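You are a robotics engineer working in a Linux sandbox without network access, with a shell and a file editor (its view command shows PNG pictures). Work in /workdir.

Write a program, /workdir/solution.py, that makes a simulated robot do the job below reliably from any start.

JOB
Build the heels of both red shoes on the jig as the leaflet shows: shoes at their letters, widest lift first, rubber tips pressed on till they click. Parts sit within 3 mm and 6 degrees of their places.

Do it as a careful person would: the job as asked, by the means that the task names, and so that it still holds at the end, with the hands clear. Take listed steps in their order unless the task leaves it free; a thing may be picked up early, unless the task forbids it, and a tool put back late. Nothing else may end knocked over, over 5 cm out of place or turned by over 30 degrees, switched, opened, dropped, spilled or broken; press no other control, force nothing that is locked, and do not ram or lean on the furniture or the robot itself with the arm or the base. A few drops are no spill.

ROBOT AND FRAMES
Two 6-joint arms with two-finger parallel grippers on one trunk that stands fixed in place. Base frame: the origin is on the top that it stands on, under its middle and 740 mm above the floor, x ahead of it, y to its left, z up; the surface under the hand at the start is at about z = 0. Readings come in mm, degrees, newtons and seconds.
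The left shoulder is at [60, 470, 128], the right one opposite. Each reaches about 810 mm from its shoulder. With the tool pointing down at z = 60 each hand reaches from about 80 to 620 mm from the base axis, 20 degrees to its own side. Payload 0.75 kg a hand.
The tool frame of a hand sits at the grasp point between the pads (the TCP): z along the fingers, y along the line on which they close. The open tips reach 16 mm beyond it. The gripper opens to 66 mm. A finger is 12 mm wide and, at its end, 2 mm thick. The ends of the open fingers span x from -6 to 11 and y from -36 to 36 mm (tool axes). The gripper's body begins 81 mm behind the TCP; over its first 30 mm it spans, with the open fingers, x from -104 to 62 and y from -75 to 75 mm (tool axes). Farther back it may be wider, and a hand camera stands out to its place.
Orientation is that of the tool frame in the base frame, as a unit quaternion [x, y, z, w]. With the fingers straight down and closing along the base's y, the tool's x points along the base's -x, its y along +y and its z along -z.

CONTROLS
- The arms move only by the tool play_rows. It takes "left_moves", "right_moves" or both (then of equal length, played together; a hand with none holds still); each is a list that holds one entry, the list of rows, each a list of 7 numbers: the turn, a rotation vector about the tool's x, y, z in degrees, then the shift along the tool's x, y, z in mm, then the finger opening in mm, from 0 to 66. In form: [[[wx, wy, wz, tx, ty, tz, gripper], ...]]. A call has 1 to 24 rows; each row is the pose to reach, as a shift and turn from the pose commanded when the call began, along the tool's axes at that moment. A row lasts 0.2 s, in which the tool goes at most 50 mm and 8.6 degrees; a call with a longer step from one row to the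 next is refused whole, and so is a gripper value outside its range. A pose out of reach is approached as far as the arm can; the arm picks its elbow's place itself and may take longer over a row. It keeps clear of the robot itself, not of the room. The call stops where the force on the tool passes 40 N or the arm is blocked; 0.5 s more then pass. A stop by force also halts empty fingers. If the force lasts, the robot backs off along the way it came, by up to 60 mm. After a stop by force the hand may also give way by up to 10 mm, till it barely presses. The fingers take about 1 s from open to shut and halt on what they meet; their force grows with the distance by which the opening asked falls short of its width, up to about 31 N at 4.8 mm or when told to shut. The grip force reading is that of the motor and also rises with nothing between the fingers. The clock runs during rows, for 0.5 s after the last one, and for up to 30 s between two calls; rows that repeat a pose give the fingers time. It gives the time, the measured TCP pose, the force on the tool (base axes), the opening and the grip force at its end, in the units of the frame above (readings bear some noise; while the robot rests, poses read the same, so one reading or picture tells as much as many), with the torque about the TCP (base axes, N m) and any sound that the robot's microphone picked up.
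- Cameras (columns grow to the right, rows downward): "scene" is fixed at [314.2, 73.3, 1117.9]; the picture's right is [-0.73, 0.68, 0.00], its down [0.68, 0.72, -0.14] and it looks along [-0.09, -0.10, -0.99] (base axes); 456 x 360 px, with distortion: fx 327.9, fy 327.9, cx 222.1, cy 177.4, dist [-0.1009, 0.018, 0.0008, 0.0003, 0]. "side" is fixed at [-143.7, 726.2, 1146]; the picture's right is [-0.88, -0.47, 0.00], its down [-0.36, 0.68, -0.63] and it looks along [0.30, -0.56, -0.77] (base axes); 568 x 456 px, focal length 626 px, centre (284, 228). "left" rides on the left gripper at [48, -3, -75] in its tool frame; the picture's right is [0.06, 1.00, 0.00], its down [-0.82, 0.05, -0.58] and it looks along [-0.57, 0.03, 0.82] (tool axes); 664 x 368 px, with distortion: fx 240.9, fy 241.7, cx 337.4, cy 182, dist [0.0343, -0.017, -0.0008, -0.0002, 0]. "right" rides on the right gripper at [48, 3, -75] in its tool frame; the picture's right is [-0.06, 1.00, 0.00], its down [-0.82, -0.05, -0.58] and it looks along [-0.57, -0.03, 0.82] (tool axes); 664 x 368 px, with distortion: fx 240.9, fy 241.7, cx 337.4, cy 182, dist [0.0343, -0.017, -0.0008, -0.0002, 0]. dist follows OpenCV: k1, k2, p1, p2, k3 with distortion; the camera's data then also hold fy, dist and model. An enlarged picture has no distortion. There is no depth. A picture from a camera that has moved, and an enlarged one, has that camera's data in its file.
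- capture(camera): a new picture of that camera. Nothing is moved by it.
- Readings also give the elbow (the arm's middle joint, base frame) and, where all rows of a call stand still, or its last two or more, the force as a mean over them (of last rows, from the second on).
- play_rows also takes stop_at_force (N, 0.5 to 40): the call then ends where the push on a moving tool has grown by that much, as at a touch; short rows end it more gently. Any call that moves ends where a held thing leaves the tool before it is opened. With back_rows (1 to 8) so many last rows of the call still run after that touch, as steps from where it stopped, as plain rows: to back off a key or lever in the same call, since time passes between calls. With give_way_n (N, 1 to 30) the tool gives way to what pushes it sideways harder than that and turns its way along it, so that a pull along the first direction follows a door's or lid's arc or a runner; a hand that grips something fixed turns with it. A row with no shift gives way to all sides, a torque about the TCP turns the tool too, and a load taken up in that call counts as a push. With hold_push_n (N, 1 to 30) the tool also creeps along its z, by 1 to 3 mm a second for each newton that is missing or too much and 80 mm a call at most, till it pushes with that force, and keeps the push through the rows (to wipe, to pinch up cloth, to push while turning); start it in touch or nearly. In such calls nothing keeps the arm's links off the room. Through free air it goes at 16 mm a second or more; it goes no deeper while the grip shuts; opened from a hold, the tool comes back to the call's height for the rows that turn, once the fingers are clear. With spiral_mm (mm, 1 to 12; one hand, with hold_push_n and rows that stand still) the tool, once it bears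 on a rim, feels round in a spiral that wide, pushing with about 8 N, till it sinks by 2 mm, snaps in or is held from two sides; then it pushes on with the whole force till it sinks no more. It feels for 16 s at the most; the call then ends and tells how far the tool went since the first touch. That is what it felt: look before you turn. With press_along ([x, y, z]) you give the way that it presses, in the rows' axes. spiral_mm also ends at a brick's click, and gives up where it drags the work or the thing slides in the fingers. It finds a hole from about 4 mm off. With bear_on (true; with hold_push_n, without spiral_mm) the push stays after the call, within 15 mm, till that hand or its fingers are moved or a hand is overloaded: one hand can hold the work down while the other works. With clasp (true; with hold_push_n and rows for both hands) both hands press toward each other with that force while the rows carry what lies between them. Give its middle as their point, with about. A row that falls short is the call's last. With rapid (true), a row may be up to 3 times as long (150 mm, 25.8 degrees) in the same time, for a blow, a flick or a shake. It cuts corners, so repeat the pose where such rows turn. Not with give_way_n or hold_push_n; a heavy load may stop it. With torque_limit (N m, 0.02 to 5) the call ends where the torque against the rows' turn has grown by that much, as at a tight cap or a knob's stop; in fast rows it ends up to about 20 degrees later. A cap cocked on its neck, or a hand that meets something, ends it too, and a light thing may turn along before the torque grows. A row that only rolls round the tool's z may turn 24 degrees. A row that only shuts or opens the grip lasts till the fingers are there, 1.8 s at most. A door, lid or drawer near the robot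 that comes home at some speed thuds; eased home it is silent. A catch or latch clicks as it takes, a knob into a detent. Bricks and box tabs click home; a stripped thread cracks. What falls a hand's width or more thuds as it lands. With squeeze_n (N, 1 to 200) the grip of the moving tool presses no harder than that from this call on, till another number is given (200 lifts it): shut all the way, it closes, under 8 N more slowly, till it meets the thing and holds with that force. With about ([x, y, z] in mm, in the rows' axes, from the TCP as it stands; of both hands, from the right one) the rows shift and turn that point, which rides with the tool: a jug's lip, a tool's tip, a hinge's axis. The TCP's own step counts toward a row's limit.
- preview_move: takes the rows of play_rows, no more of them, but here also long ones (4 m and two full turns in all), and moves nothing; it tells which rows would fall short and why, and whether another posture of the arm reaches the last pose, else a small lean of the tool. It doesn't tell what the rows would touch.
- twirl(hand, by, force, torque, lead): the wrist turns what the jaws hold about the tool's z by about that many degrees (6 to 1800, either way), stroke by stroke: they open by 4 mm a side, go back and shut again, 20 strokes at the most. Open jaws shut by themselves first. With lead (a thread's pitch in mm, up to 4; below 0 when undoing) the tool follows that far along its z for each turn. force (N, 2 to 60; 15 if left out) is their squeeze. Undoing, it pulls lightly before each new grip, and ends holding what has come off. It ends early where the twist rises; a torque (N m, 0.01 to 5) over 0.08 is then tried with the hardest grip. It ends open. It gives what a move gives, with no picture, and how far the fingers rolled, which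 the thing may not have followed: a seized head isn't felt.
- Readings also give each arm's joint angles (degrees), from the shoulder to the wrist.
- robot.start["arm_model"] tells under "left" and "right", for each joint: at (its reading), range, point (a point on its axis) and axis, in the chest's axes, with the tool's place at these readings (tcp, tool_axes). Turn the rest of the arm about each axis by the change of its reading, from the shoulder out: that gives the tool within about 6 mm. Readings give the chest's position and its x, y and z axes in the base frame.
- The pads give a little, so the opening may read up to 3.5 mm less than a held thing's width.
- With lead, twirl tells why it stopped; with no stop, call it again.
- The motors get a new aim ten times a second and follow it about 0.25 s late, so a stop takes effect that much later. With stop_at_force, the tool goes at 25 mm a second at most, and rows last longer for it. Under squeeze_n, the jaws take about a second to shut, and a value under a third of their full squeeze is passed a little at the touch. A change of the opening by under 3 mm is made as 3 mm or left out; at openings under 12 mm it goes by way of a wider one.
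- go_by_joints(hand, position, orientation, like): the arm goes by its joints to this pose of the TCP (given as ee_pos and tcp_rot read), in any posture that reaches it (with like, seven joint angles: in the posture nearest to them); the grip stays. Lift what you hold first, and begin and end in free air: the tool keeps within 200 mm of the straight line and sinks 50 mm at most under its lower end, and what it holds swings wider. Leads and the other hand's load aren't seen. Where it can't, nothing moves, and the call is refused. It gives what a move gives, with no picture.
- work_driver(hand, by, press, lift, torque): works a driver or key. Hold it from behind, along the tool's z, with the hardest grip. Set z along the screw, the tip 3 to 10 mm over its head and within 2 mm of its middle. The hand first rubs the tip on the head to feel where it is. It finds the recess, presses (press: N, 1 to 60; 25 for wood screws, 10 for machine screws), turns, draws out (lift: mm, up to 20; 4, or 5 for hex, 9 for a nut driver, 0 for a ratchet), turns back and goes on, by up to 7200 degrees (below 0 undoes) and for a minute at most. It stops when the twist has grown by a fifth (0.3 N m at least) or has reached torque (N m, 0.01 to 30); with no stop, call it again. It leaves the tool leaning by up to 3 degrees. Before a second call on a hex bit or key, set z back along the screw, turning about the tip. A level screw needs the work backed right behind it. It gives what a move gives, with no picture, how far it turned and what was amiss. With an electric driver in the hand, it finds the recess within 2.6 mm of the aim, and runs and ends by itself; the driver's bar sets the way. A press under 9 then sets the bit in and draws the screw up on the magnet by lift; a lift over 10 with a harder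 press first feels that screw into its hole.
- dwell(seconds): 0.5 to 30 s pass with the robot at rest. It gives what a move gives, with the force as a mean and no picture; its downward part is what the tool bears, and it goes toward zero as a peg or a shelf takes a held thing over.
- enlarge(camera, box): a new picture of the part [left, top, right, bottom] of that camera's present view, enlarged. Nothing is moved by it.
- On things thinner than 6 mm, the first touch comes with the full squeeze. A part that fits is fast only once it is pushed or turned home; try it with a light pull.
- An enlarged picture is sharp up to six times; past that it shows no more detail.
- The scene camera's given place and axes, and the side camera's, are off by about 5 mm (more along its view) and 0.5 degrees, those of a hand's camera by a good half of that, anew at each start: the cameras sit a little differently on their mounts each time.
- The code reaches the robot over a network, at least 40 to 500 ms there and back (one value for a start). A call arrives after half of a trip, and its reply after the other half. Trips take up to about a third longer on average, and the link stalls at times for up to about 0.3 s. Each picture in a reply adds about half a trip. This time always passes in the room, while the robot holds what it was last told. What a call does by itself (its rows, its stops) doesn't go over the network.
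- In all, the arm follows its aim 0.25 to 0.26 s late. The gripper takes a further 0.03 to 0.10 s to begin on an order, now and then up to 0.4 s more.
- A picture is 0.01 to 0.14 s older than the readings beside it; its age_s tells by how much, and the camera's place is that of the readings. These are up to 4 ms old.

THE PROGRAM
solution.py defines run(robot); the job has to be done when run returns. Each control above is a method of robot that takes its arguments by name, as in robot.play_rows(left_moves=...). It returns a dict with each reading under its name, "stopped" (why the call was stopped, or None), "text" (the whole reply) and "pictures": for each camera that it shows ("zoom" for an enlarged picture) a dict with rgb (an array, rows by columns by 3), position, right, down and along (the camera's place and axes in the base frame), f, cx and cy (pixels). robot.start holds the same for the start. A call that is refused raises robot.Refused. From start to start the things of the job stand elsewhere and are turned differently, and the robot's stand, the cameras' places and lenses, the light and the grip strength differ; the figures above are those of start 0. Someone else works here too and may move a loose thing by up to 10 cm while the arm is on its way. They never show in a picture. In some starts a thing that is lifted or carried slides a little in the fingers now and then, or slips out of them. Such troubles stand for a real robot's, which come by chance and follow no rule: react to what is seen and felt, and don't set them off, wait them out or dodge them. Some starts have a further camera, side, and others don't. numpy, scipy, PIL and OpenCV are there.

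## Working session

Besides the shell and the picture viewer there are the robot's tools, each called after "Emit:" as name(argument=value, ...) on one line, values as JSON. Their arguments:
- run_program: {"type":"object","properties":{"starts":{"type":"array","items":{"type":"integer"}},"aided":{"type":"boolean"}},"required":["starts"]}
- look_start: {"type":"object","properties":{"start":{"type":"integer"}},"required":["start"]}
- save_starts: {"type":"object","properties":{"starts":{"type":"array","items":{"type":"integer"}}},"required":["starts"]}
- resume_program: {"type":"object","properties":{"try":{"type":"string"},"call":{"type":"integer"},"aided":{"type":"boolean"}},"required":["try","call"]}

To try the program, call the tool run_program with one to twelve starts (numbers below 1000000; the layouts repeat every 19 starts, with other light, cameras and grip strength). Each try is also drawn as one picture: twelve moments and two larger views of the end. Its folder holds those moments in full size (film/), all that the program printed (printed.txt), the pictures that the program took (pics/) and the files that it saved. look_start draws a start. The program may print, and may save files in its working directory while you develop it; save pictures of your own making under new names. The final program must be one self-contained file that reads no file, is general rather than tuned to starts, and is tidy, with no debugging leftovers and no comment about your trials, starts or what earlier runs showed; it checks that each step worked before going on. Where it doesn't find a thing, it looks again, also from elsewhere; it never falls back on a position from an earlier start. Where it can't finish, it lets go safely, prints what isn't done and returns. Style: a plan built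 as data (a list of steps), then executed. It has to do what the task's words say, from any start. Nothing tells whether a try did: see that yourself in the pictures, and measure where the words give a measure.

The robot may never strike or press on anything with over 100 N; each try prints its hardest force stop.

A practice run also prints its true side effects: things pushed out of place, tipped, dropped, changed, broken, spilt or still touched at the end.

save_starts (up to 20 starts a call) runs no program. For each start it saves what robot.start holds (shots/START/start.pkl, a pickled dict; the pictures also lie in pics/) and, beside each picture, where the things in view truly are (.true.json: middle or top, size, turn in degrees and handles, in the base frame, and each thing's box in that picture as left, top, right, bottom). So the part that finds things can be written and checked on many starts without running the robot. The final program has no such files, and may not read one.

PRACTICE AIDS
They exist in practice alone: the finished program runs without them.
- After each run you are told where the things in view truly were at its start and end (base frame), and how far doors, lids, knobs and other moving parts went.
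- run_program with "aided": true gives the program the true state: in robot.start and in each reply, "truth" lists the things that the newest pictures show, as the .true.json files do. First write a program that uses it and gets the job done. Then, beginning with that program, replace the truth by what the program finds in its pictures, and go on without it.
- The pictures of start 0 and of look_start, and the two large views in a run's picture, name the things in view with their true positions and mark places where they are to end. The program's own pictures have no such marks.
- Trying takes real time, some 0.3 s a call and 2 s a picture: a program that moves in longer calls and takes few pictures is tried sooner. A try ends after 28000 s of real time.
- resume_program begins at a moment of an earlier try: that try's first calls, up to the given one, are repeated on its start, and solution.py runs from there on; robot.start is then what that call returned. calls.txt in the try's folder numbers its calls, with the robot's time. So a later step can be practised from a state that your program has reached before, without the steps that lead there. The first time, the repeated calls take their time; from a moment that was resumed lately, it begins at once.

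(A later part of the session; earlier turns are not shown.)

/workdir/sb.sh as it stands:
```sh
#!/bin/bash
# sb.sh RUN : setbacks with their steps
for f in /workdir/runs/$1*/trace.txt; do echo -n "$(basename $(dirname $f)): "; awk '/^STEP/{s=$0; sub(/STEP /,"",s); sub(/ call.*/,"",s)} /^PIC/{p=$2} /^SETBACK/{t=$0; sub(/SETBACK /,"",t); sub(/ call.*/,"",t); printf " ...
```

Emit:
run_program(starts=[136,137,139,140,141,142,143,145,146,147,148,149])

```text
start 136: the program ran to its end; ended at 663 s after 346 calls; force stops 0; side effects: none; picture: runs/030_start136/film.png
truly, at the start (base frame, mm): heeling jig middle [330.0, 25.0, 59.0], turned -90.0 degrees; left red shoe middle [339.0, 207.0, 73.0], turned 1.0 degrees; brown heel lift middle [336.0, 307.0, 20.0], turned 1.0 degrees; cream heel lift middle [251.0, 306.0, 20.0], turned 1.0 degrees; orange heel lift middle [421.0, 307.0, 20.0], turned 1.0 degrees; grey heel lift middle [335.0, 389.0, 20.0], turned 1.0 degrees; right red shoe middle [340.0, -158.0, 73.0], turned 0.0 degrees; brown heel lift middle [423.0, -339.0, 20.0], turned 0.0 degrees; cream heel lift middle [338.0, -339.0, 20.0], turned 0.0 degrees; orange heel lift middle [253.0, -257.0, 20.0], turned 0.0 degrees; grey heel lift middle [339.0, -257.0, 20.0], turned 0.0 degrees; rubber heel tip middle [421.0, 389.0, 20.0], turned 1.0 degrees; rubber heel tip middle [254.0, -339.0, 20.0], turned 0.0 degrees; right heel parts board middle [340.0, -245.0, 51.0], turned -90.0 degrees; left heel parts board middle [338.0, 295.0, 51.0], turned -89.0 degrees; leaflet middle [632.0, -7.0, 133.0], turned -90.0 degrees
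truly, at the end (base frame, mm): heeling jig middle [330.0, 25.0, 59.0], turned -90.0 degrees; left red shoe middle [330.0, 78.0, 89.0], turned 0.0 degrees; brown heel lift middle [245.0, 77.0, 115.0], turned 0.0 degrees; cream heel lift middle [245.0, 77.0, 122.0], turned 0.0 degrees; orange heel lift middle [245.0, 77.0, 129.0], turned 0.0 degrees; grey heel lift middle [245.0, 77.0, 136.0], turned 0.0 degrees; right red shoe middle [330.0, -28.0, 89.0], turned 0.0 degrees; brown heel lift middle [245.0, -28.0, 115.0], turned 0.0 degrees; cream heel lift middle [245.0, -27.0, 122.0], turned 0.0 degrees; orange heel lift middle [245.0, -28.0, 129.0], turned 0.0 degrees; grey heel lift middle [245.0, -28.0, 136.0], turned 0.0 degrees; rubber heel tip middle [245.0, 77.0, 144.0], turned 0.0 degrees; rubber heel tip middle [245.0, -27.0, 144.0], turned 1.0 degrees; left heel parts board middle [338.0, 295.0, 51.0], turned -89.0 degrees; right heel parts board middle [340.0, -245.0, 51.0], turned -90.0 degrees; duster middle [264.0, 555.0, 19.0], its own corners [[333.0, 600.0, 1.0], [312.0, 526.0, 18.0], [174.0, 504.0, 1.0], [177.0, 586.0, 11.0]], 24% lying open
Both heels are built.

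start 137: the program ran to its end; ended at 626 s after 343 calls; force stops 0; side effects: none; picture: runs/030_start137/film.png
truly, at the start (base frame, mm): heeling jig middle [330.0, -25.0, 59.0], turned -90.0 degrees; left red shoe middle [336.0, 157.0, 73.0], turned -2.0 degrees; brown heel lift middle [337.0, 256.0, 20.0], turned -2.0 degrees; cream heel lift middle [252.0, 259.0, 20.0], turned -2.0 degrees; orange heel lift middle [422.0, 254.0, 20.0], turned -2.0 degrees; grey heel lift middle [340.0, 338.0, 20.0], turned -2.0 degrees; right red shoe middle [333.0, -214.0, 73.0], turned 1.0 degrees; brown heel lift middle [420.0, -394.0, 20.0], turned 1.0 degrees; cream heel lift middle [335.0, -396.0, 20.0], turned 1.0 degrees; orange heel lift middle [248.0, -315.0, 20.0], turned 1.0 degrees; grey heel lift middle [334.0, -314.0, 20.0], turned 1.0 degrees; rubber heel tip middle [425.0, 336.0, 20.0], turned -2.0 degrees; rubber heel tip middle [250.0, -397.0, 20.0], turned 1.0 degrees; duster middle [264.0, 505.0, 19.0], its own corners [[333.0, 550.0, 1.0], [312.0, 476.0, 18.0], [174.0, 454.0, 1.0], [177.0, 536.0, 11.0]], 24% lying open; cork filler middle [425.0, 699.0, 20.0], turned -90.0 degrees; left heel parts board middle [339.0, 244.0, 51.0], turned -92.0 degrees
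truly, at the end (base frame, mm): heeling jig middle [330.0, -25.0, 59.0], turned -90.0 degrees; left red shoe middle [330.0, 28.0, 89.0], turned 0.0 degrees; brown heel lift middle [245.0, 27.0, 115.0], turned 0.0 degrees; cream heel lift middle [245.0, 27.0, 122.0], turned 0.0 degrees; orange heel lift middle [245.0, 27.0, 129.0], turned 0.0 degrees; grey heel lift middle [245.0, 27.0, 136.0], turned 0.0 degrees; right red shoe middle [330.0, -78.0, 89.0], turned 0.0 degrees; brown heel lift middle [245.0, -77.0, 115.0], turned 0.0 degrees; cream heel lift middle [245.0, -77.0, 122.0], turned 0.0 degrees; orange heel lift middle [245.0, -78.0, 129.0], turned 0.0 degrees; grey heel lift middle [245.0, -77.0, 136.0], turned 0.0 degrees; rubber heel tip middle [245.0, 27.0, 144.0], turned 0.0 degrees; rubber heel tip middle [245.0, -77.0, 144.0], turned 0.0 degrees; right heel parts board middle [335.0, -302.0, 51.0], turned -89.0 degrees; left heel parts board middle [339.0, 243.0, 51.0], turned -91.0 degrees; duster middle [264.0, 505.0, 19.0], its own corners [[333.0, 550.0, 1.0], [312.0, 476.0, 18.0], [174.0, 454.0, 1.0], [177.0, 536.0, 11.0]], 24% lying open
Both heels are built.

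start 139: the program ran to its end; ended at 577 s after 331 calls; force stops 0; side effects: none; picture: runs/030_start139/film.png
truly, at the start (base frame, mm): heeling jig middle [330.0, 75.0, 59.0], turned -90.0 degrees; left red shoe middle [346.0, 249.0, 73.0], turned -1.0 degrees; brown heel lift middle [346.0, 348.0, 20.0], turned -1.0 degrees; cream heel lift middle [261.0, 349.0, 20.0], turned -1.0 degrees; orange heel lift middle [431.0, 347.0, 20.0], turned -1.0 degrees; grey heel lift middle [347.0, 430.0, 20.0], turned -1.0 degrees; right red shoe middle [336.0, -117.0, 73.0], turned 3.0 degrees; brown heel lift middle [429.0, -294.0, 20.0], turned 3.0 degrees; cream heel lift middle [344.0, -298.0, 20.0], turned 3.0 degrees; orange heel lift middle [255.0, -221.0, 20.0], turned 3.0 degrees; grey heel lift middle [340.0, -216.0, 20.0], turned 3.0 degrees; rubber heel tip middle [432.0, 429.0, 20.0], turned -1.0 degrees; rubber heel tip middle [260.0, -303.0, 20.0], turned 3.0 degrees; right heel parts board middle [341.0, -204.0, 51.0], turned -87.0 degrees; left heel parts board middle [347.0, 336.0, 51.0], turned -91.0 degrees; leaflet middle [629.0, 25.0, 133.0], turned -93.0 degrees
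truly, at the end (base frame, mm): heeling jig middle [330.0, 75.0, 59.0], turned -90.0 degrees; left red shoe middle [330.0, 128.0, 89.0], turned 0.0 degrees; brown heel lift middle [245.0, 127.0, 115.0], turned 0.0 degrees; cream heel lift middle [245.0, 127.0, 122.0], turned -1.0 degrees; orange heel lift middle [245.0, 127.0, 129.0], turned 2.0 degrees; grey heel lift middle [245.0, 127.0, 136.0], turned 1.0 degrees; right red shoe middle [330.0, 22.0, 89.0], turned 0.0 degrees; brown heel lift middle [245.0, 23.0, 115.0], turned -1.0 degrees; cream heel lift middle [245.0, 23.0, 122.0], turned 0.0 degrees; orange heel lift middle [245.0, 23.0, 129.0], turned 0.0 degrees; grey heel lift middle [245.0, 23.0, 136.0], turned 0.0 degrees; rubber heel tip middle [245.0, 127.0, 144.0], turned 0.0 degrees; rubber heel tip middle [245.0, 23.0, 144.0], turned 0.0 degrees; left heel parts board middle [348.0, 336.0, 51.0], turned -91.0 degrees; right heel parts board middle [341.0, -204.0, 51.0], turned -87.0 degrees; duster middle [264.0, 605.0, 19.0], its own corners [[333.0, 650.0, 1.0], [312.0, 576.0, 18.0], [174.0, 554.0, 1.0], [177.0, 636.0, 11.0]], 24% lying open
Both heels are built.

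start 140: the program ran to its end; ended at 591 s after 339 calls; force stops 0; side effects: none; picture: runs/030_start140/film.png
truly, at the start (base frame, mm): heeling jig middle [330.0, 75.0, 59.0], turned -90.0 degrees; left red shoe middle [347.0, 248.0, 73.0], turned 1.0 degrees; brown heel lift middle [344.0, 347.0, 20.0], turned 1.0 degrees; cream heel lift middle [259.0, 346.0, 20.0], turned 1.0 degrees; orange heel lift middle [429.0, 348.0, 20.0], turned 1.0 degrees; grey heel lift middle [343.0, 429.0, 20.0], turned 1.0 degrees; right red shoe middle [340.0, -109.0, 73.0], turned 1.0 degrees; brown heel lift middle [425.0, -290.0, 20.0], turned 1.0 degrees; cream heel lift middle [340.0, -291.0, 20.0], turned 1.0 degrees; orange heel lift middle [255.0, -209.0, 20.0], turned 1.0 degrees; grey heel lift middle [340.0, -209.0, 20.0], turned 1.0 degrees; rubber heel tip middle [428.0, 430.0, 20.0], turned 1.0 degrees; rubber heel tip middle [256.0, -291.0, 20.0], turned 1.0 degrees; right heel parts board middle [341.0, -197.0, 51.0], turned -89.0 degrees; left heel parts board middle [346.0, 335.0, 51.0], turned -89.0 degrees; leaflet middle [594.0, 86.0, 133.0], turned -90.0 degrees
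truly, at the end (base frame, mm): heeling jig middle [330.0, 75.0, 59.0], turned -90.0 degrees; left red shoe middle [330.0, 128.0, 89.0], turned 0.0 degrees; brown heel lift middle [245.0, 127.0, 115.0], turned 0.0 degrees; cream heel lift middle [245.0, 127.0, 122.0], turned 0.0 degrees; orange heel lift middle [245.0, 127.0, 129.0], turned 0.0 degrees; grey heel lift middle [245.0, 127.0, 136.0], turned 0.0 degrees; right red shoe middle [330.0, 22.0, 89.0], turned 0.0 degrees; brown heel lift middle [245.0, 23.0, 115.0], turned 0.0 degrees; cream heel lift middle [245.0, 23.0, 122.0], turned 0.0 degrees; orange heel lift middle [245.0, 23.0, 129.0], turned 0.0 degrees; grey heel lift middle [245.0, 23.0, 136.0], turned 0.0 degrees; rubber heel tip middle [245.0, 127.0, 144.0], turned 0.0 degrees; rubber heel tip middle [245.0, 23.0, 144.0], turned 1.0 degrees; left heel parts board middle [346.0, 335.0, 51.0], turned -89.0 degrees; right heel parts board middle [341.0, -196.0, 51.0], turned -89.0 degrees; duster middle [264.0, 605.0, 19.0], its own corners [[333.0, 650.0, 1.0], [312.0, 576.0, 18.0], [174.0, 554.0, 1.0], [177.0, 636.0, 11.0]], 24% lying open
Both heels are built.

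start 141: the program ran to its end; ended at 632 s after 343 calls; force stops 0; side effects: none; picture: runs/030_start141/film.png
truly, at the start (base frame, mm): heeling jig middle [330.0, 25.0, 59.0], turned -90.0 degrees; left red shoe middle [340.0, 208.0, 73.0], turned 0.0 degrees; brown heel lift middle [338.0, 307.0, 20.0], turned 0.0 degrees; cream heel lift middle [253.0, 307.0, 20.0], turned 0.0 degrees; orange heel lift middle [423.0, 307.0, 20.0], turned 0.0 degrees; grey heel lift middle [339.0, 389.0, 20.0], turned 0.0 degrees; right red shoe middle [346.0, -142.0, 73.0], turned -2.0 degrees; brown heel lift middle [424.0, -326.0, 20.0], turned -2.0 degrees; cream heel lift middle [339.0, -323.0, 20.0], turned -2.0 degrees; orange heel lift middle [257.0, -238.0, 20.0], turned -2.0 degrees; grey heel lift middle [342.0, -241.0, 20.0], turned -2.0 degrees; rubber heel tip middle [424.0, 389.0, 20.0], turned 0.0 degrees; rubber heel tip middle [254.0, -320.0, 20.0], turned -2.0 degrees; right heel parts board middle [344.0, -229.0, 51.0], turned -92.0 degrees; leaflet middle [618.0, 92.0, 133.0], turned -94.0 degrees; left heel parts board middle [340.0, 295.0, 51.0], turned -90.0 degrees
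truly, at the end (base frame, mm): heeling jig middle [330.0, 25.0, 59.0], turned -90.0 degrees; left red shoe middle [330.0, 78.0, 89.0], turned 0.0 degrees; brown heel lift middle [245.0, 77.0, 115.0], turned 0.0 degrees; cream heel lift middle [245.0, 77.0, 122.0], turned 0.0 degrees; orange heel lift middle [245.0, 76.0, 129.0], turned 0.0 degrees; grey heel lift middle [245.0, 77.0, 136.0], turned 0.0 degrees; right red shoe middle [330.0, -28.0, 89.0], turned 0.0 degrees; brown heel lift middle [245.0, -27.0, 115.0], turned 0.0 degrees; cream heel lift middle [245.0, -27.0, 122.0], turned 0.0 degrees; orange heel lift middle [245.0, -28.0, 129.0], turned 0.0 degrees; grey heel lift middle [245.0, -27.0, 136.0], turned 0.0 degrees; rubber heel tip middle [245.0, 77.0, 144.0], turned 0.0 degrees; rubber heel tip middle [245.0, -27.0, 144.0], turned 0.0 degrees; left heel parts board middle [340.0, 295.0, 51.0], turned -90.0 degrees; right heel parts board middle [344.0, -229.0, 51.0], turned -92.0 degrees; duster middle [264.0, 555.0, 19.0], its own corners [[333.0, 600.0, 1.0], [312.0, 526.0, 18.0], [174.0, 504.0, 1.0], [177.0, 586.0, 11.0]], 24% lying open
Both heels are built.

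start 142: the program ran to its end; ended at 595 s after 331 calls; force stops 0; side effects: none; picture: runs/030_start142/film.png
truly, at the start (base frame, mm): heeling jig middle [330.0, 25.0, 59.0], turned -90.0 degrees; left red shoe middle [336.0, 227.0, 73.0], turned -4.0 degrees; brown heel lift middle [341.0, 326.0, 20.0], turned -4.0 degrees; cream heel lift middle [256.0, 331.0, 20.0], turned -4.0 degrees; orange heel lift middle [426.0, 321.0, 20.0], turned -4.0 degrees; grey heel lift middle [346.0, 408.0, 20.0], turned -4.0 degrees; right red shoe middle [337.0, -161.0, 73.0], turned 0.0 degrees; brown heel lift middle [421.0, -342.0, 20.0], turned 0.0 degrees; cream heel lift middle [336.0, -343.0, 20.0], turned 0.0 degrees; orange heel lift middle [251.0, -261.0, 20.0], turned 0.0 degrees; grey heel lift middle [336.0, -261.0, 20.0], turned 0.0 degrees; rubber heel tip middle [431.0, 402.0, 20.0], turned -4.0 degrees; rubber heel tip middle [252.0, -343.0, 20.0], turned 0.0 degrees; right heel parts board middle [338.0, -249.0, 51.0], turned -90.0 degrees; left heel parts board middle [342.0, 314.0, 51.0], turned -94.0 degrees; leaflet middle [614.0, -22.0, 133.0], turned -89.0 degrees
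truly, at the end (base frame, mm): heeling jig middle [330.0, 25.0, 59.0], turned -90.0 degrees; left red shoe middle [330.0, 78.0, 89.0], turned 0.0 degrees; brown heel lift middle [245.0, 77.0, 115.0], turned 0.0 degrees; cream heel lift middle [245.0, 77.0, 122.0], turned 0.0 degrees; orange heel lift middle [245.0, 77.0, 129.0], turned 0.0 degrees; grey heel lift middle [245.0, 78.0, 136.0], turned 0.0 degrees; right red shoe middle [330.0, -28.0, 89.0], turned 0.0 degrees; brown heel lift middle [245.0, -27.0, 115.0], turned 0.0 degrees; cream heel lift middle [245.0, -27.0, 122.0], turned 1.0 degrees; orange heel lift middle [245.0, -26.0, 129.0], turned 0.0 degrees; grey heel lift middle [245.0, -26.0, 136.0], turned 0.0 degrees; rubber heel tip middle [245.0, 77.0, 144.0], turned 0.0 degrees; rubber heel tip middle [245.0, -27.0, 144.0], turned 0.0 degrees; left heel parts board middle [342.0, 314.0, 51.0], turned -94.0 degrees; right heel parts board middle [338.0, -248.0, 51.0], turned -90.0 degrees; duster middle [264.0, 555.0, 19.0], its own corners [[333.0, 600.0, 1.0], [312.0, 526.0, 18.0], [174.0, 504.0, 1.0], [177.0, 586.0, 11.0]], 24% lying open
Both heels are built.

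start 143: the program ran to its end; ended at 613 s after 345 calls; force stops 0; side effects: none; picture: runs/030_start143/film.png
truly, at the start (base frame, mm): heeling jig middle [330.0, -25.0, 59.0], turned -90.0 degrees; left red shoe middle [347.0, 159.0, 73.0], turned -1.0 degrees; brown heel lift middle [347.0, 258.0, 20.0], turned -1.0 degrees; cream heel lift middle [262.0, 260.0, 20.0], turned -1.0 degrees; orange heel lift middle [432.0, 256.0, 20.0], turned -1.0 degrees; grey heel lift middle [349.0, 340.0, 20.0], turned -1.0 degrees; right red shoe middle [344.0, -206.0, 73.0], turned 3.0 degrees; brown heel lift middle [437.0, -383.0, 20.0], turned 3.0 degrees; cream heel lift middle [352.0, -387.0, 20.0], turned 3.0 degrees; orange heel lift middle [263.0, -310.0, 20.0], turned 3.0 degrees; grey heel lift middle [348.0, -305.0, 20.0], turned 3.0 degrees; rubber heel tip middle [434.0, 338.0, 20.0], turned -1.0 degrees; rubber heel tip middle [267.0, -392.0, 20.0], turned 3.0 degrees; left heel parts board middle [349.0, 246.0, 51.0], turned -91.0 degrees; right heel parts board middle [349.0, -293.0, 51.0], turned -87.0 degrees; leaflet middle [616.0, 50.0, 133.0], turned -86.0 degrees
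truly, at the end (base frame, mm): heeling jig middle [330.0, -25.0, 59.0], turned -90.0 degrees; left red shoe middle [330.0, 28.0, 89.0], turned 0.0 degrees; brown heel lift middle [244.0, 27.0, 115.0], turned -1.0 degrees; cream heel lift middle [244.0, 27.0, 122.0], turned 0.0 degrees; orange heel lift middle [245.0, 27.0, 129.0], turned 0.0 degrees; grey heel lift middle [245.0, 27.0, 136.0], turned 0.0 degrees; right red shoe middle [330.0, -78.0, 89.0], turned 0.0 degrees; brown heel lift middle [245.0, -77.0, 115.0], turned 0.0 degrees; cream heel lift middle [245.0, -77.0, 122.0], turned 1.0 degrees; orange heel lift middle [245.0, -77.0, 129.0], turned 0.0 degrees; grey heel lift middle [245.0, -77.0, 136.0], turned 0.0 degrees; rubber heel tip middle [245.0, 27.0, 144.0], turned 0.0 degrees; rubber heel tip middle [245.0, -77.0, 144.0], turned 0.0 degrees; right heel parts board middle [349.0, -293.0, 51.0], turned -87.0 degrees; left heel parts board middle [349.0, 246.0, 51.0], turned -91.0 degrees; duster middle [264.0, 505.0, 19.0], its own corners [[333.0, 550.0, 1.0], [312.0, 476.0, 18.0], [174.0, 454.0, 1.0], [177.0, 536.0, 11.0]], 24% lying open
Both heels are built.

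start 145: the program ran to its end; ended at 747 s after 355 calls; force stops 0; side effects: none; picture: runs/030_start145/film.png
truly, at the start (base frame, mm): heeling jig middle [330.0, 75.0, 59.0], turned -90.0 degrees; left red shoe middle [338.0, 262.0, 73.0], turned 2.0 degrees; brown heel lift middle [334.0, 361.0, 20.0], turned 2.0 degrees; cream heel lift middle [249.0, 359.0, 20.0], turned 2.0 degrees; orange heel lift middle [419.0, 363.0, 20.0], turned 2.0 degrees; grey heel lift middle [332.0, 443.0, 20.0], turned 2.0 degrees; right red shoe middle [336.0, -97.0, 73.0], turned 0.0 degrees; brown heel lift middle [419.0, -278.0, 20.0], turned 0.0 degrees; cream heel lift middle [334.0, -278.0, 20.0], turned 0.0 degrees; orange heel lift middle [249.0, -196.0, 20.0], turned 0.0 degrees; grey heel lift middle [334.0, -196.0, 20.0], turned 0.0 degrees; rubber heel tip middle [417.0, 445.0, 20.0], turned 2.0 degrees; rubber heel tip middle [249.0, -278.0, 20.0], turned 0.0 degrees; right heel parts board middle [336.0, -184.0, 51.0], turned -90.0 degrees; left heel parts board middle [336.0, 349.0, 51.0], turned -88.0 degrees; leaflet middle [632.0, 37.0, 133.0], turned -92.0 degrees
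truly, at the end (base frame, mm): heeling jig middle [330.0, 75.0, 59.0], turned -90.0 degrees; left red shoe middle [330.0, 128.0, 89.0], turned 0.0 degrees; brown heel lift middle [245.0, 127.0, 115.0], turned 0.0 degrees; cream heel lift middle [245.0, 127.0, 122.0], turned 0.0 degrees; orange heel lift middle [245.0, 127.0, 129.0], turned 0.0 degrees; grey heel lift middle [245.0, 127.0, 136.0], turned 0.0 degrees; right red shoe middle [330.0, 22.0, 89.0], turned 0.0 degrees; brown heel lift middle [245.0, 23.0, 115.0], turned 1.0 degrees; cream heel lift middle [245.0, 23.0, 122.0], turned -1.0 degrees; orange heel lift middle [245.0, 23.0, 129.0], turned 0.0 degrees; grey heel lift middle [245.0, 23.0, 136.0], turned 0.0 degrees; rubber heel tip middle [245.0, 127.0, 144.0], turned 0.0 degrees; rubber heel tip middle [245.0, 23.0, 144.0], turned 0.0 degrees; left heel parts board middle [336.0, 349.0, 51.0], turned -88.0 degrees; right heel parts board middle [336.0, -184.0, 51.0], turned -90.0 degrees; duster middle [264.0, 605.0, 19.0], its own corners [[333.0, 650.0, 1.0], [312.0, 576.0, 18.0], [174.0, 554.0, 1.0], [177.0, 636.0, 11.0]], 24% lying open
Both heels are built.

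start 146: the program ran to its end; ended at 584 s after 332 calls; force stops 0; side effects: none; picture: runs/030_start146/film.png
truly, at the start (base frame, mm): heeling jig middle [330.0, 25.0, 59.0], turned -90.0 degrees; left red shoe middle [345.0, 231.0, 73.0], turned -6.0 degrees; brown heel lift middle [353.0, 330.0, 20.0], turned -6.0 degrees; cream heel lift middle [268.0, 339.0, 20.0], turned -6.0 degrees; orange heel lift middle [437.0, 322.0, 20.0], turned -6.0 degrees; grey heel lift middle [361.0, 412.0, 20.0], turned -6.0 degrees; right red shoe middle [339.0, -160.0, 73.0], turned 1.0 degrees; brown heel lift middle [425.0, -340.0, 20.0], turned 1.0 degrees; cream heel lift middle [340.0, -341.0, 20.0], turned 1.0 degrees; orange heel lift middle [254.0, -260.0, 20.0], turned 1.0 degrees; grey heel lift middle [339.0, -259.0, 20.0], turned 1.0 degrees; rubber heel tip middle [446.0, 404.0, 20.0], turned -6.0 degrees; rubber heel tip middle [255.0, -342.0, 20.0], turned 1.0 degrees; right heel parts board middle [340.0, -247.0, 51.0], turned -89.0 degrees; leaflet middle [618.0, 93.0, 133.0], turned -90.0 degrees; left heel parts board middle [353.0, 318.0, 51.0], turned -96.0 degrees
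truly, at the end (base frame, mm): heeling jig middle [330.0, 25.0, 59.0], turned -90.0 degrees; left red shoe middle [330.0, 78.0, 89.0], turned 0.0 degrees; brown heel lift middle [245.0, 77.0, 115.0], turned 0.0 degrees; cream heel lift middle [245.0, 77.0, 122.0], turned 0.0 degrees; orange heel lift middle [245.0, 77.0, 129.0], turned 0.0 degrees; grey heel lift middle [245.0, 77.0, 136.0], turned 0.0 degrees; right red shoe middle [330.0, -28.0, 89.0], turned 0.0 degrees; brown heel lift middle [245.0, -27.0, 115.0], turned 0.0 degrees; cream heel lift middle [245.0, -28.0, 122.0], turned 0.0 degrees; orange heel lift middle [244.0, -27.0, 129.0], turned 0.0 degrees; grey heel lift middle [245.0, -27.0, 136.0], turned 0.0 degrees; rubber heel tip middle [245.0, 77.0, 144.0], turned 0.0 degrees; rubber heel tip middle [245.0, -27.0, 144.0], turned 0.0 degrees; left heel parts board middle [353.0, 318.0, 51.0], turned -95.0 degrees; right heel parts board middle [340.0, -247.0, 51.0], turned -89.0 degrees; duster middle [264.0, 555.0, 19.0], its own corners [[333.0, 600.0, 1.0], [312.0, 526.0, 18.0], [174.0, 504.0, 1.0], [177.0, 586.0, 11.0]], 24% lying open
Both heels are built.

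start 147: the program ran to its end; ended at 644 s after 350 calls; force stops 0; side effects: none; picture: runs/030_start147/film.png
truly, at the start (base frame, mm): heeling jig middle [330.0, 75.0, 59.0], turned -90.0 degrees; left red shoe middle [344.0, 260.0, 73.0], turned 1.0 degrees; brown heel lift middle [340.0, 359.0, 20.0], turned 1.0 degrees; cream heel lift middle [255.0, 357.0, 20.0], turned 1.0 degrees; orange heel lift middle [425.0, 361.0, 20.0], turned 1.0 degrees; grey heel lift middle [338.0, 441.0, 20.0], turned 1.0 degrees; right red shoe middle [343.0, -92.0, 73.0], turned 0.0 degrees; brown heel lift middle [425.0, -274.0, 20.0], turned 0.0 degrees; cream heel lift middle [340.0, -274.0, 20.0], turned 0.0 degrees; orange heel lift middle [256.0, -191.0, 20.0], turned 0.0 degrees; grey heel lift middle [341.0, -192.0, 20.0], turned 0.0 degrees; rubber heel tip middle [424.0, 443.0, 20.0], turned 1.0 degrees; rubber heel tip middle [255.0, -273.0, 20.0], turned 0.0 degrees; right heel parts board middle [342.0, -180.0, 51.0], turned -90.0 degrees; leaflet middle [610.0, 168.0, 133.0], turned -97.0 degrees; left heel parts board middle [342.0, 347.0, 51.0], turned -89.0 degrees
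truly, at the end (base frame, mm): heeling jig middle [330.0, 75.0, 59.0], turned -90.0 degrees; left red shoe middle [330.0, 128.0, 89.0], turned 0.0 degrees; brown heel lift middle [245.0, 127.0, 115.0], turned 0.0 degrees; cream heel lift middle [245.0, 127.0, 122.0], turned 0.0 degrees; orange heel lift middle [245.0, 127.0, 129.0], turned 0.0 degrees; grey heel lift middle [245.0, 127.0, 136.0], turned 0.0 degrees; right red shoe middle [330.0, 23.0, 89.0], turned 0.0 degrees; brown heel lift middle [245.0, 24.0, 115.0], turned 0.0 degrees; cream heel lift middle [245.0, 23.0, 122.0], turned 1.0 degrees; orange heel lift middle [245.0, 23.0, 129.0], turned 0.0 degrees; grey heel lift middle [245.0, 23.0, 136.0], turned 0.0 degrees; rubber heel tip middle [245.0, 127.0, 144.0], turned -1.0 degrees; rubber heel tip middle [245.0, 23.0, 144.0], turned 1.0 degrees; left heel parts board middle [342.0, 347.0, 51.0], turned -89.0 degrees; right heel parts board middle [342.0, -179.0, 51.0], turned -90.0 degrees; duster middle [264.0, 605.0, 19.0], its own corners [[333.0, 650.0, 1.0], [312.0, 576.0, 18.0], [174.0, 554.0, 1.0], [177.0, 636.0, 11.0]], 24% lying open
Both heels are built.

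start 148: the program ran to its end; ended at 683 s after 355 calls; force stops 0; side effects: none; picture: runs/030_start148/film.png
truly, at the start (base frame, mm): heeling jig middle [330.0, 25.0, 59.0], turned -90.0 degrees; left red shoe middle [344.0, 232.0, 73.0], turned -5.0 degrees; brown heel lift middle [351.0, 331.0, 20.0], turned -5.0 degrees; cream heel lift middle [266.0, 338.0, 20.0], turned -5.0 degrees; orange heel lift middle [435.0, 324.0, 20.0], turned -5.0 degrees; grey heel lift middle [358.0, 413.0, 20.0], turned -5.0 degrees; right red shoe middle [339.0, -164.0, 73.0], turned 0.0 degrees; brown heel lift middle [422.0, -346.0, 20.0], turned 0.0 degrees; cream heel lift middle [337.0, -346.0, 20.0], turned 0.0 degrees; orange heel lift middle [252.0, -264.0, 20.0], turned 0.0 degrees; grey heel lift middle [337.0, -264.0, 20.0], turned 0.0 degrees; rubber heel tip middle [443.0, 405.0, 20.0], turned -5.0 degrees; rubber heel tip middle [252.0, -346.0, 20.0], turned 0.0 degrees; right heel parts board middle [339.0, -252.0, 51.0], turned -90.0 degrees; leaflet middle [625.0, -33.0, 133.0], turned -90.0 degrees; left heel parts board middle [351.0, 319.0, 51.0], turned -95.0 degrees
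truly, at the end (base frame, mm): heeling jig middle [330.0, 25.0, 59.0], turned -90.0 degrees; left red shoe middle [330.0, 78.0, 89.0], turned 0.0 degrees; brown heel lift middle [245.0, 76.0, 115.0], turned 2.0 degrees; cream heel lift middle [245.0, 76.0, 122.0], turned 0.0 degrees; orange heel lift middle [245.0, 76.0, 129.0], turned 0.0 degrees; grey heel lift middle [245.0, 76.0, 136.0], turned 0.0 degrees; right red shoe middle [330.0, -28.0, 89.0], turned 0.0 degrees; brown heel lift middle [245.0, -27.0, 115.0], turned 0.0 degrees; cream heel lift middle [245.0, -27.0, 122.0], turned 0.0 degrees; orange heel lift middle [245.0, -27.0, 129.0], turned 0.0 degrees; grey heel lift middle [245.0, -27.0, 136.0], turned 1.0 degrees; rubber heel tip middle [245.0, 76.0, 144.0], turned 0.0 degrees; rubber heel tip middle [245.0, -27.0, 144.0], turned 0.0 degrees; left heel parts board middle [351.0, 319.0, 51.0], turned -95.0 degrees; right heel parts board middle [339.0, -251.0, 51.0], turned -90.0 degrees; duster middle [264.0, 555.0, 19.0], its own corners [[333.0, 600.0, 1.0], [312.0, 526.0, 18.0], [174.0, 504.0, 1.0], [177.0, 586.0, 11.0]], 24% lying open
Both heels are built.

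start 149: the program ran to its end; ended at 626 s after 331 calls; force stops 0; side effects: none; picture: runs/030_start149/film.png
truly, at the start (base frame, mm): heeling jig middle [330.0, 25.0, 59.0], turned -90.0 degrees; left red shoe middle [347.0, 225.0, 73.0], turned 3.0 degrees; brown heel lift middle [340.0, 324.0, 20.0], turned 3.0 degrees; cream heel lift middle [255.0, 319.0, 20.0], turned 3.0 degrees; orange heel lift middle [425.0, 329.0, 20.0], turned 3.0 degrees; grey heel lift middle [335.0, 406.0, 20.0], turned 3.0 degrees; right red shoe middle [340.0, -158.0, 73.0], turned 0.0 degrees; brown heel lift middle [423.0, -339.0, 20.0], turned 0.0 degrees; cream heel lift middle [338.0, -339.0, 20.0], turned 0.0 degrees; orange heel lift middle [253.0, -257.0, 20.0], turned 0.0 degrees; grey heel lift middle [339.0, -257.0, 20.0], turned 0.0 degrees; rubber heel tip middle [420.0, 411.0, 20.0], turned 3.0 degrees; rubber heel tip middle [254.0, -339.0, 20.0], turned 0.0 degrees; right heel parts board middle [340.0, -245.0, 51.0], turned -90.0 degrees; leaflet middle [605.0, -48.0, 133.0], turned -86.0 degrees; left heel parts board middle [342.0, 312.0, 51.0], turned -87.0 degrees
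truly, at the end (base frame, mm): heeling jig middle [330.0, 25.0, 59.0], turned -90.0 degrees; left red shoe middle [330.0, 78.0, 89.0], turned 0.0 degrees; brown heel lift middle [245.0, 76.0, 115.0], turned 0.0 degrees; cream heel lift middle [244.0, 77.0, 122.0], turned 0.0 degrees; orange heel lift middle [245.0, 77.0, 129.0], turned 0.0 degrees; grey heel lift middle [245.0, 77.0, 136.0], turned 0.0 degrees; right red shoe middle [330.0, -28.0, 89.0], turned 0.0 degrees; brown heel lift middle [245.0, -27.0, 115.0], turned 0.0 degrees; cream heel lift middle [245.0, -27.0, 122.0], turned 0.0 degrees; orange heel lift middle [245.0, -28.0, 129.0], turned 0.0 degrees; grey heel lift middle [245.0, -28.0, 136.0], turned 0.0 degrees; rubber heel tip middle [245.0, 77.0, 144.0], turned 0.0 degrees; rubber heel tip middle [245.0, -27.0, 144.0], turned 0.0 degrees; left heel parts board middle [342.0, 312.0, 51.0], turned -87.0 degrees; right heel parts board middle [340.0, -245.0, 51.0], turned -90.0 degrees; duster middle [264.0, 555.0, 19.0], its own corners [[333.0, 600.0, 1.0], [312.0, 526.0, 18.0], [174.0, 504.0, 1.0], [177.0, 586.0, 11.0]], 24% lying open
Both heels are built.
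```

```bash
cd /workdir && ./sb.sh 030 2>&1 | tail -60; wc -l src/*.py main.py
```

```text
030_start136: [put grey lift on left shoe: left grey lift is not in fingers @93] hunts failed 0
030_start137: hunts failed 0
030_start139: hunts failed 0
030_start140: hunts failed 0
030_start141: hunts failed 0
030_start142: hunts failed 0
030_start143: hunts failed 0
030_start145: hunts failed 0
030_start146: [set left shoe on jig: left shoe is not in fingers @24] hunts failed 0
030_start147: hunts failed 0
030_start148: hunts failed 0
030_start149: hunts failed 0
   133 src/a_geometry.py
   237 src/b_shapes.py
   113 src/c_belief.py
   272 src/d_vision.py
   233 src/e_arm.py
   649 src/f_job.py
  1637 main.py
  3274 total
```

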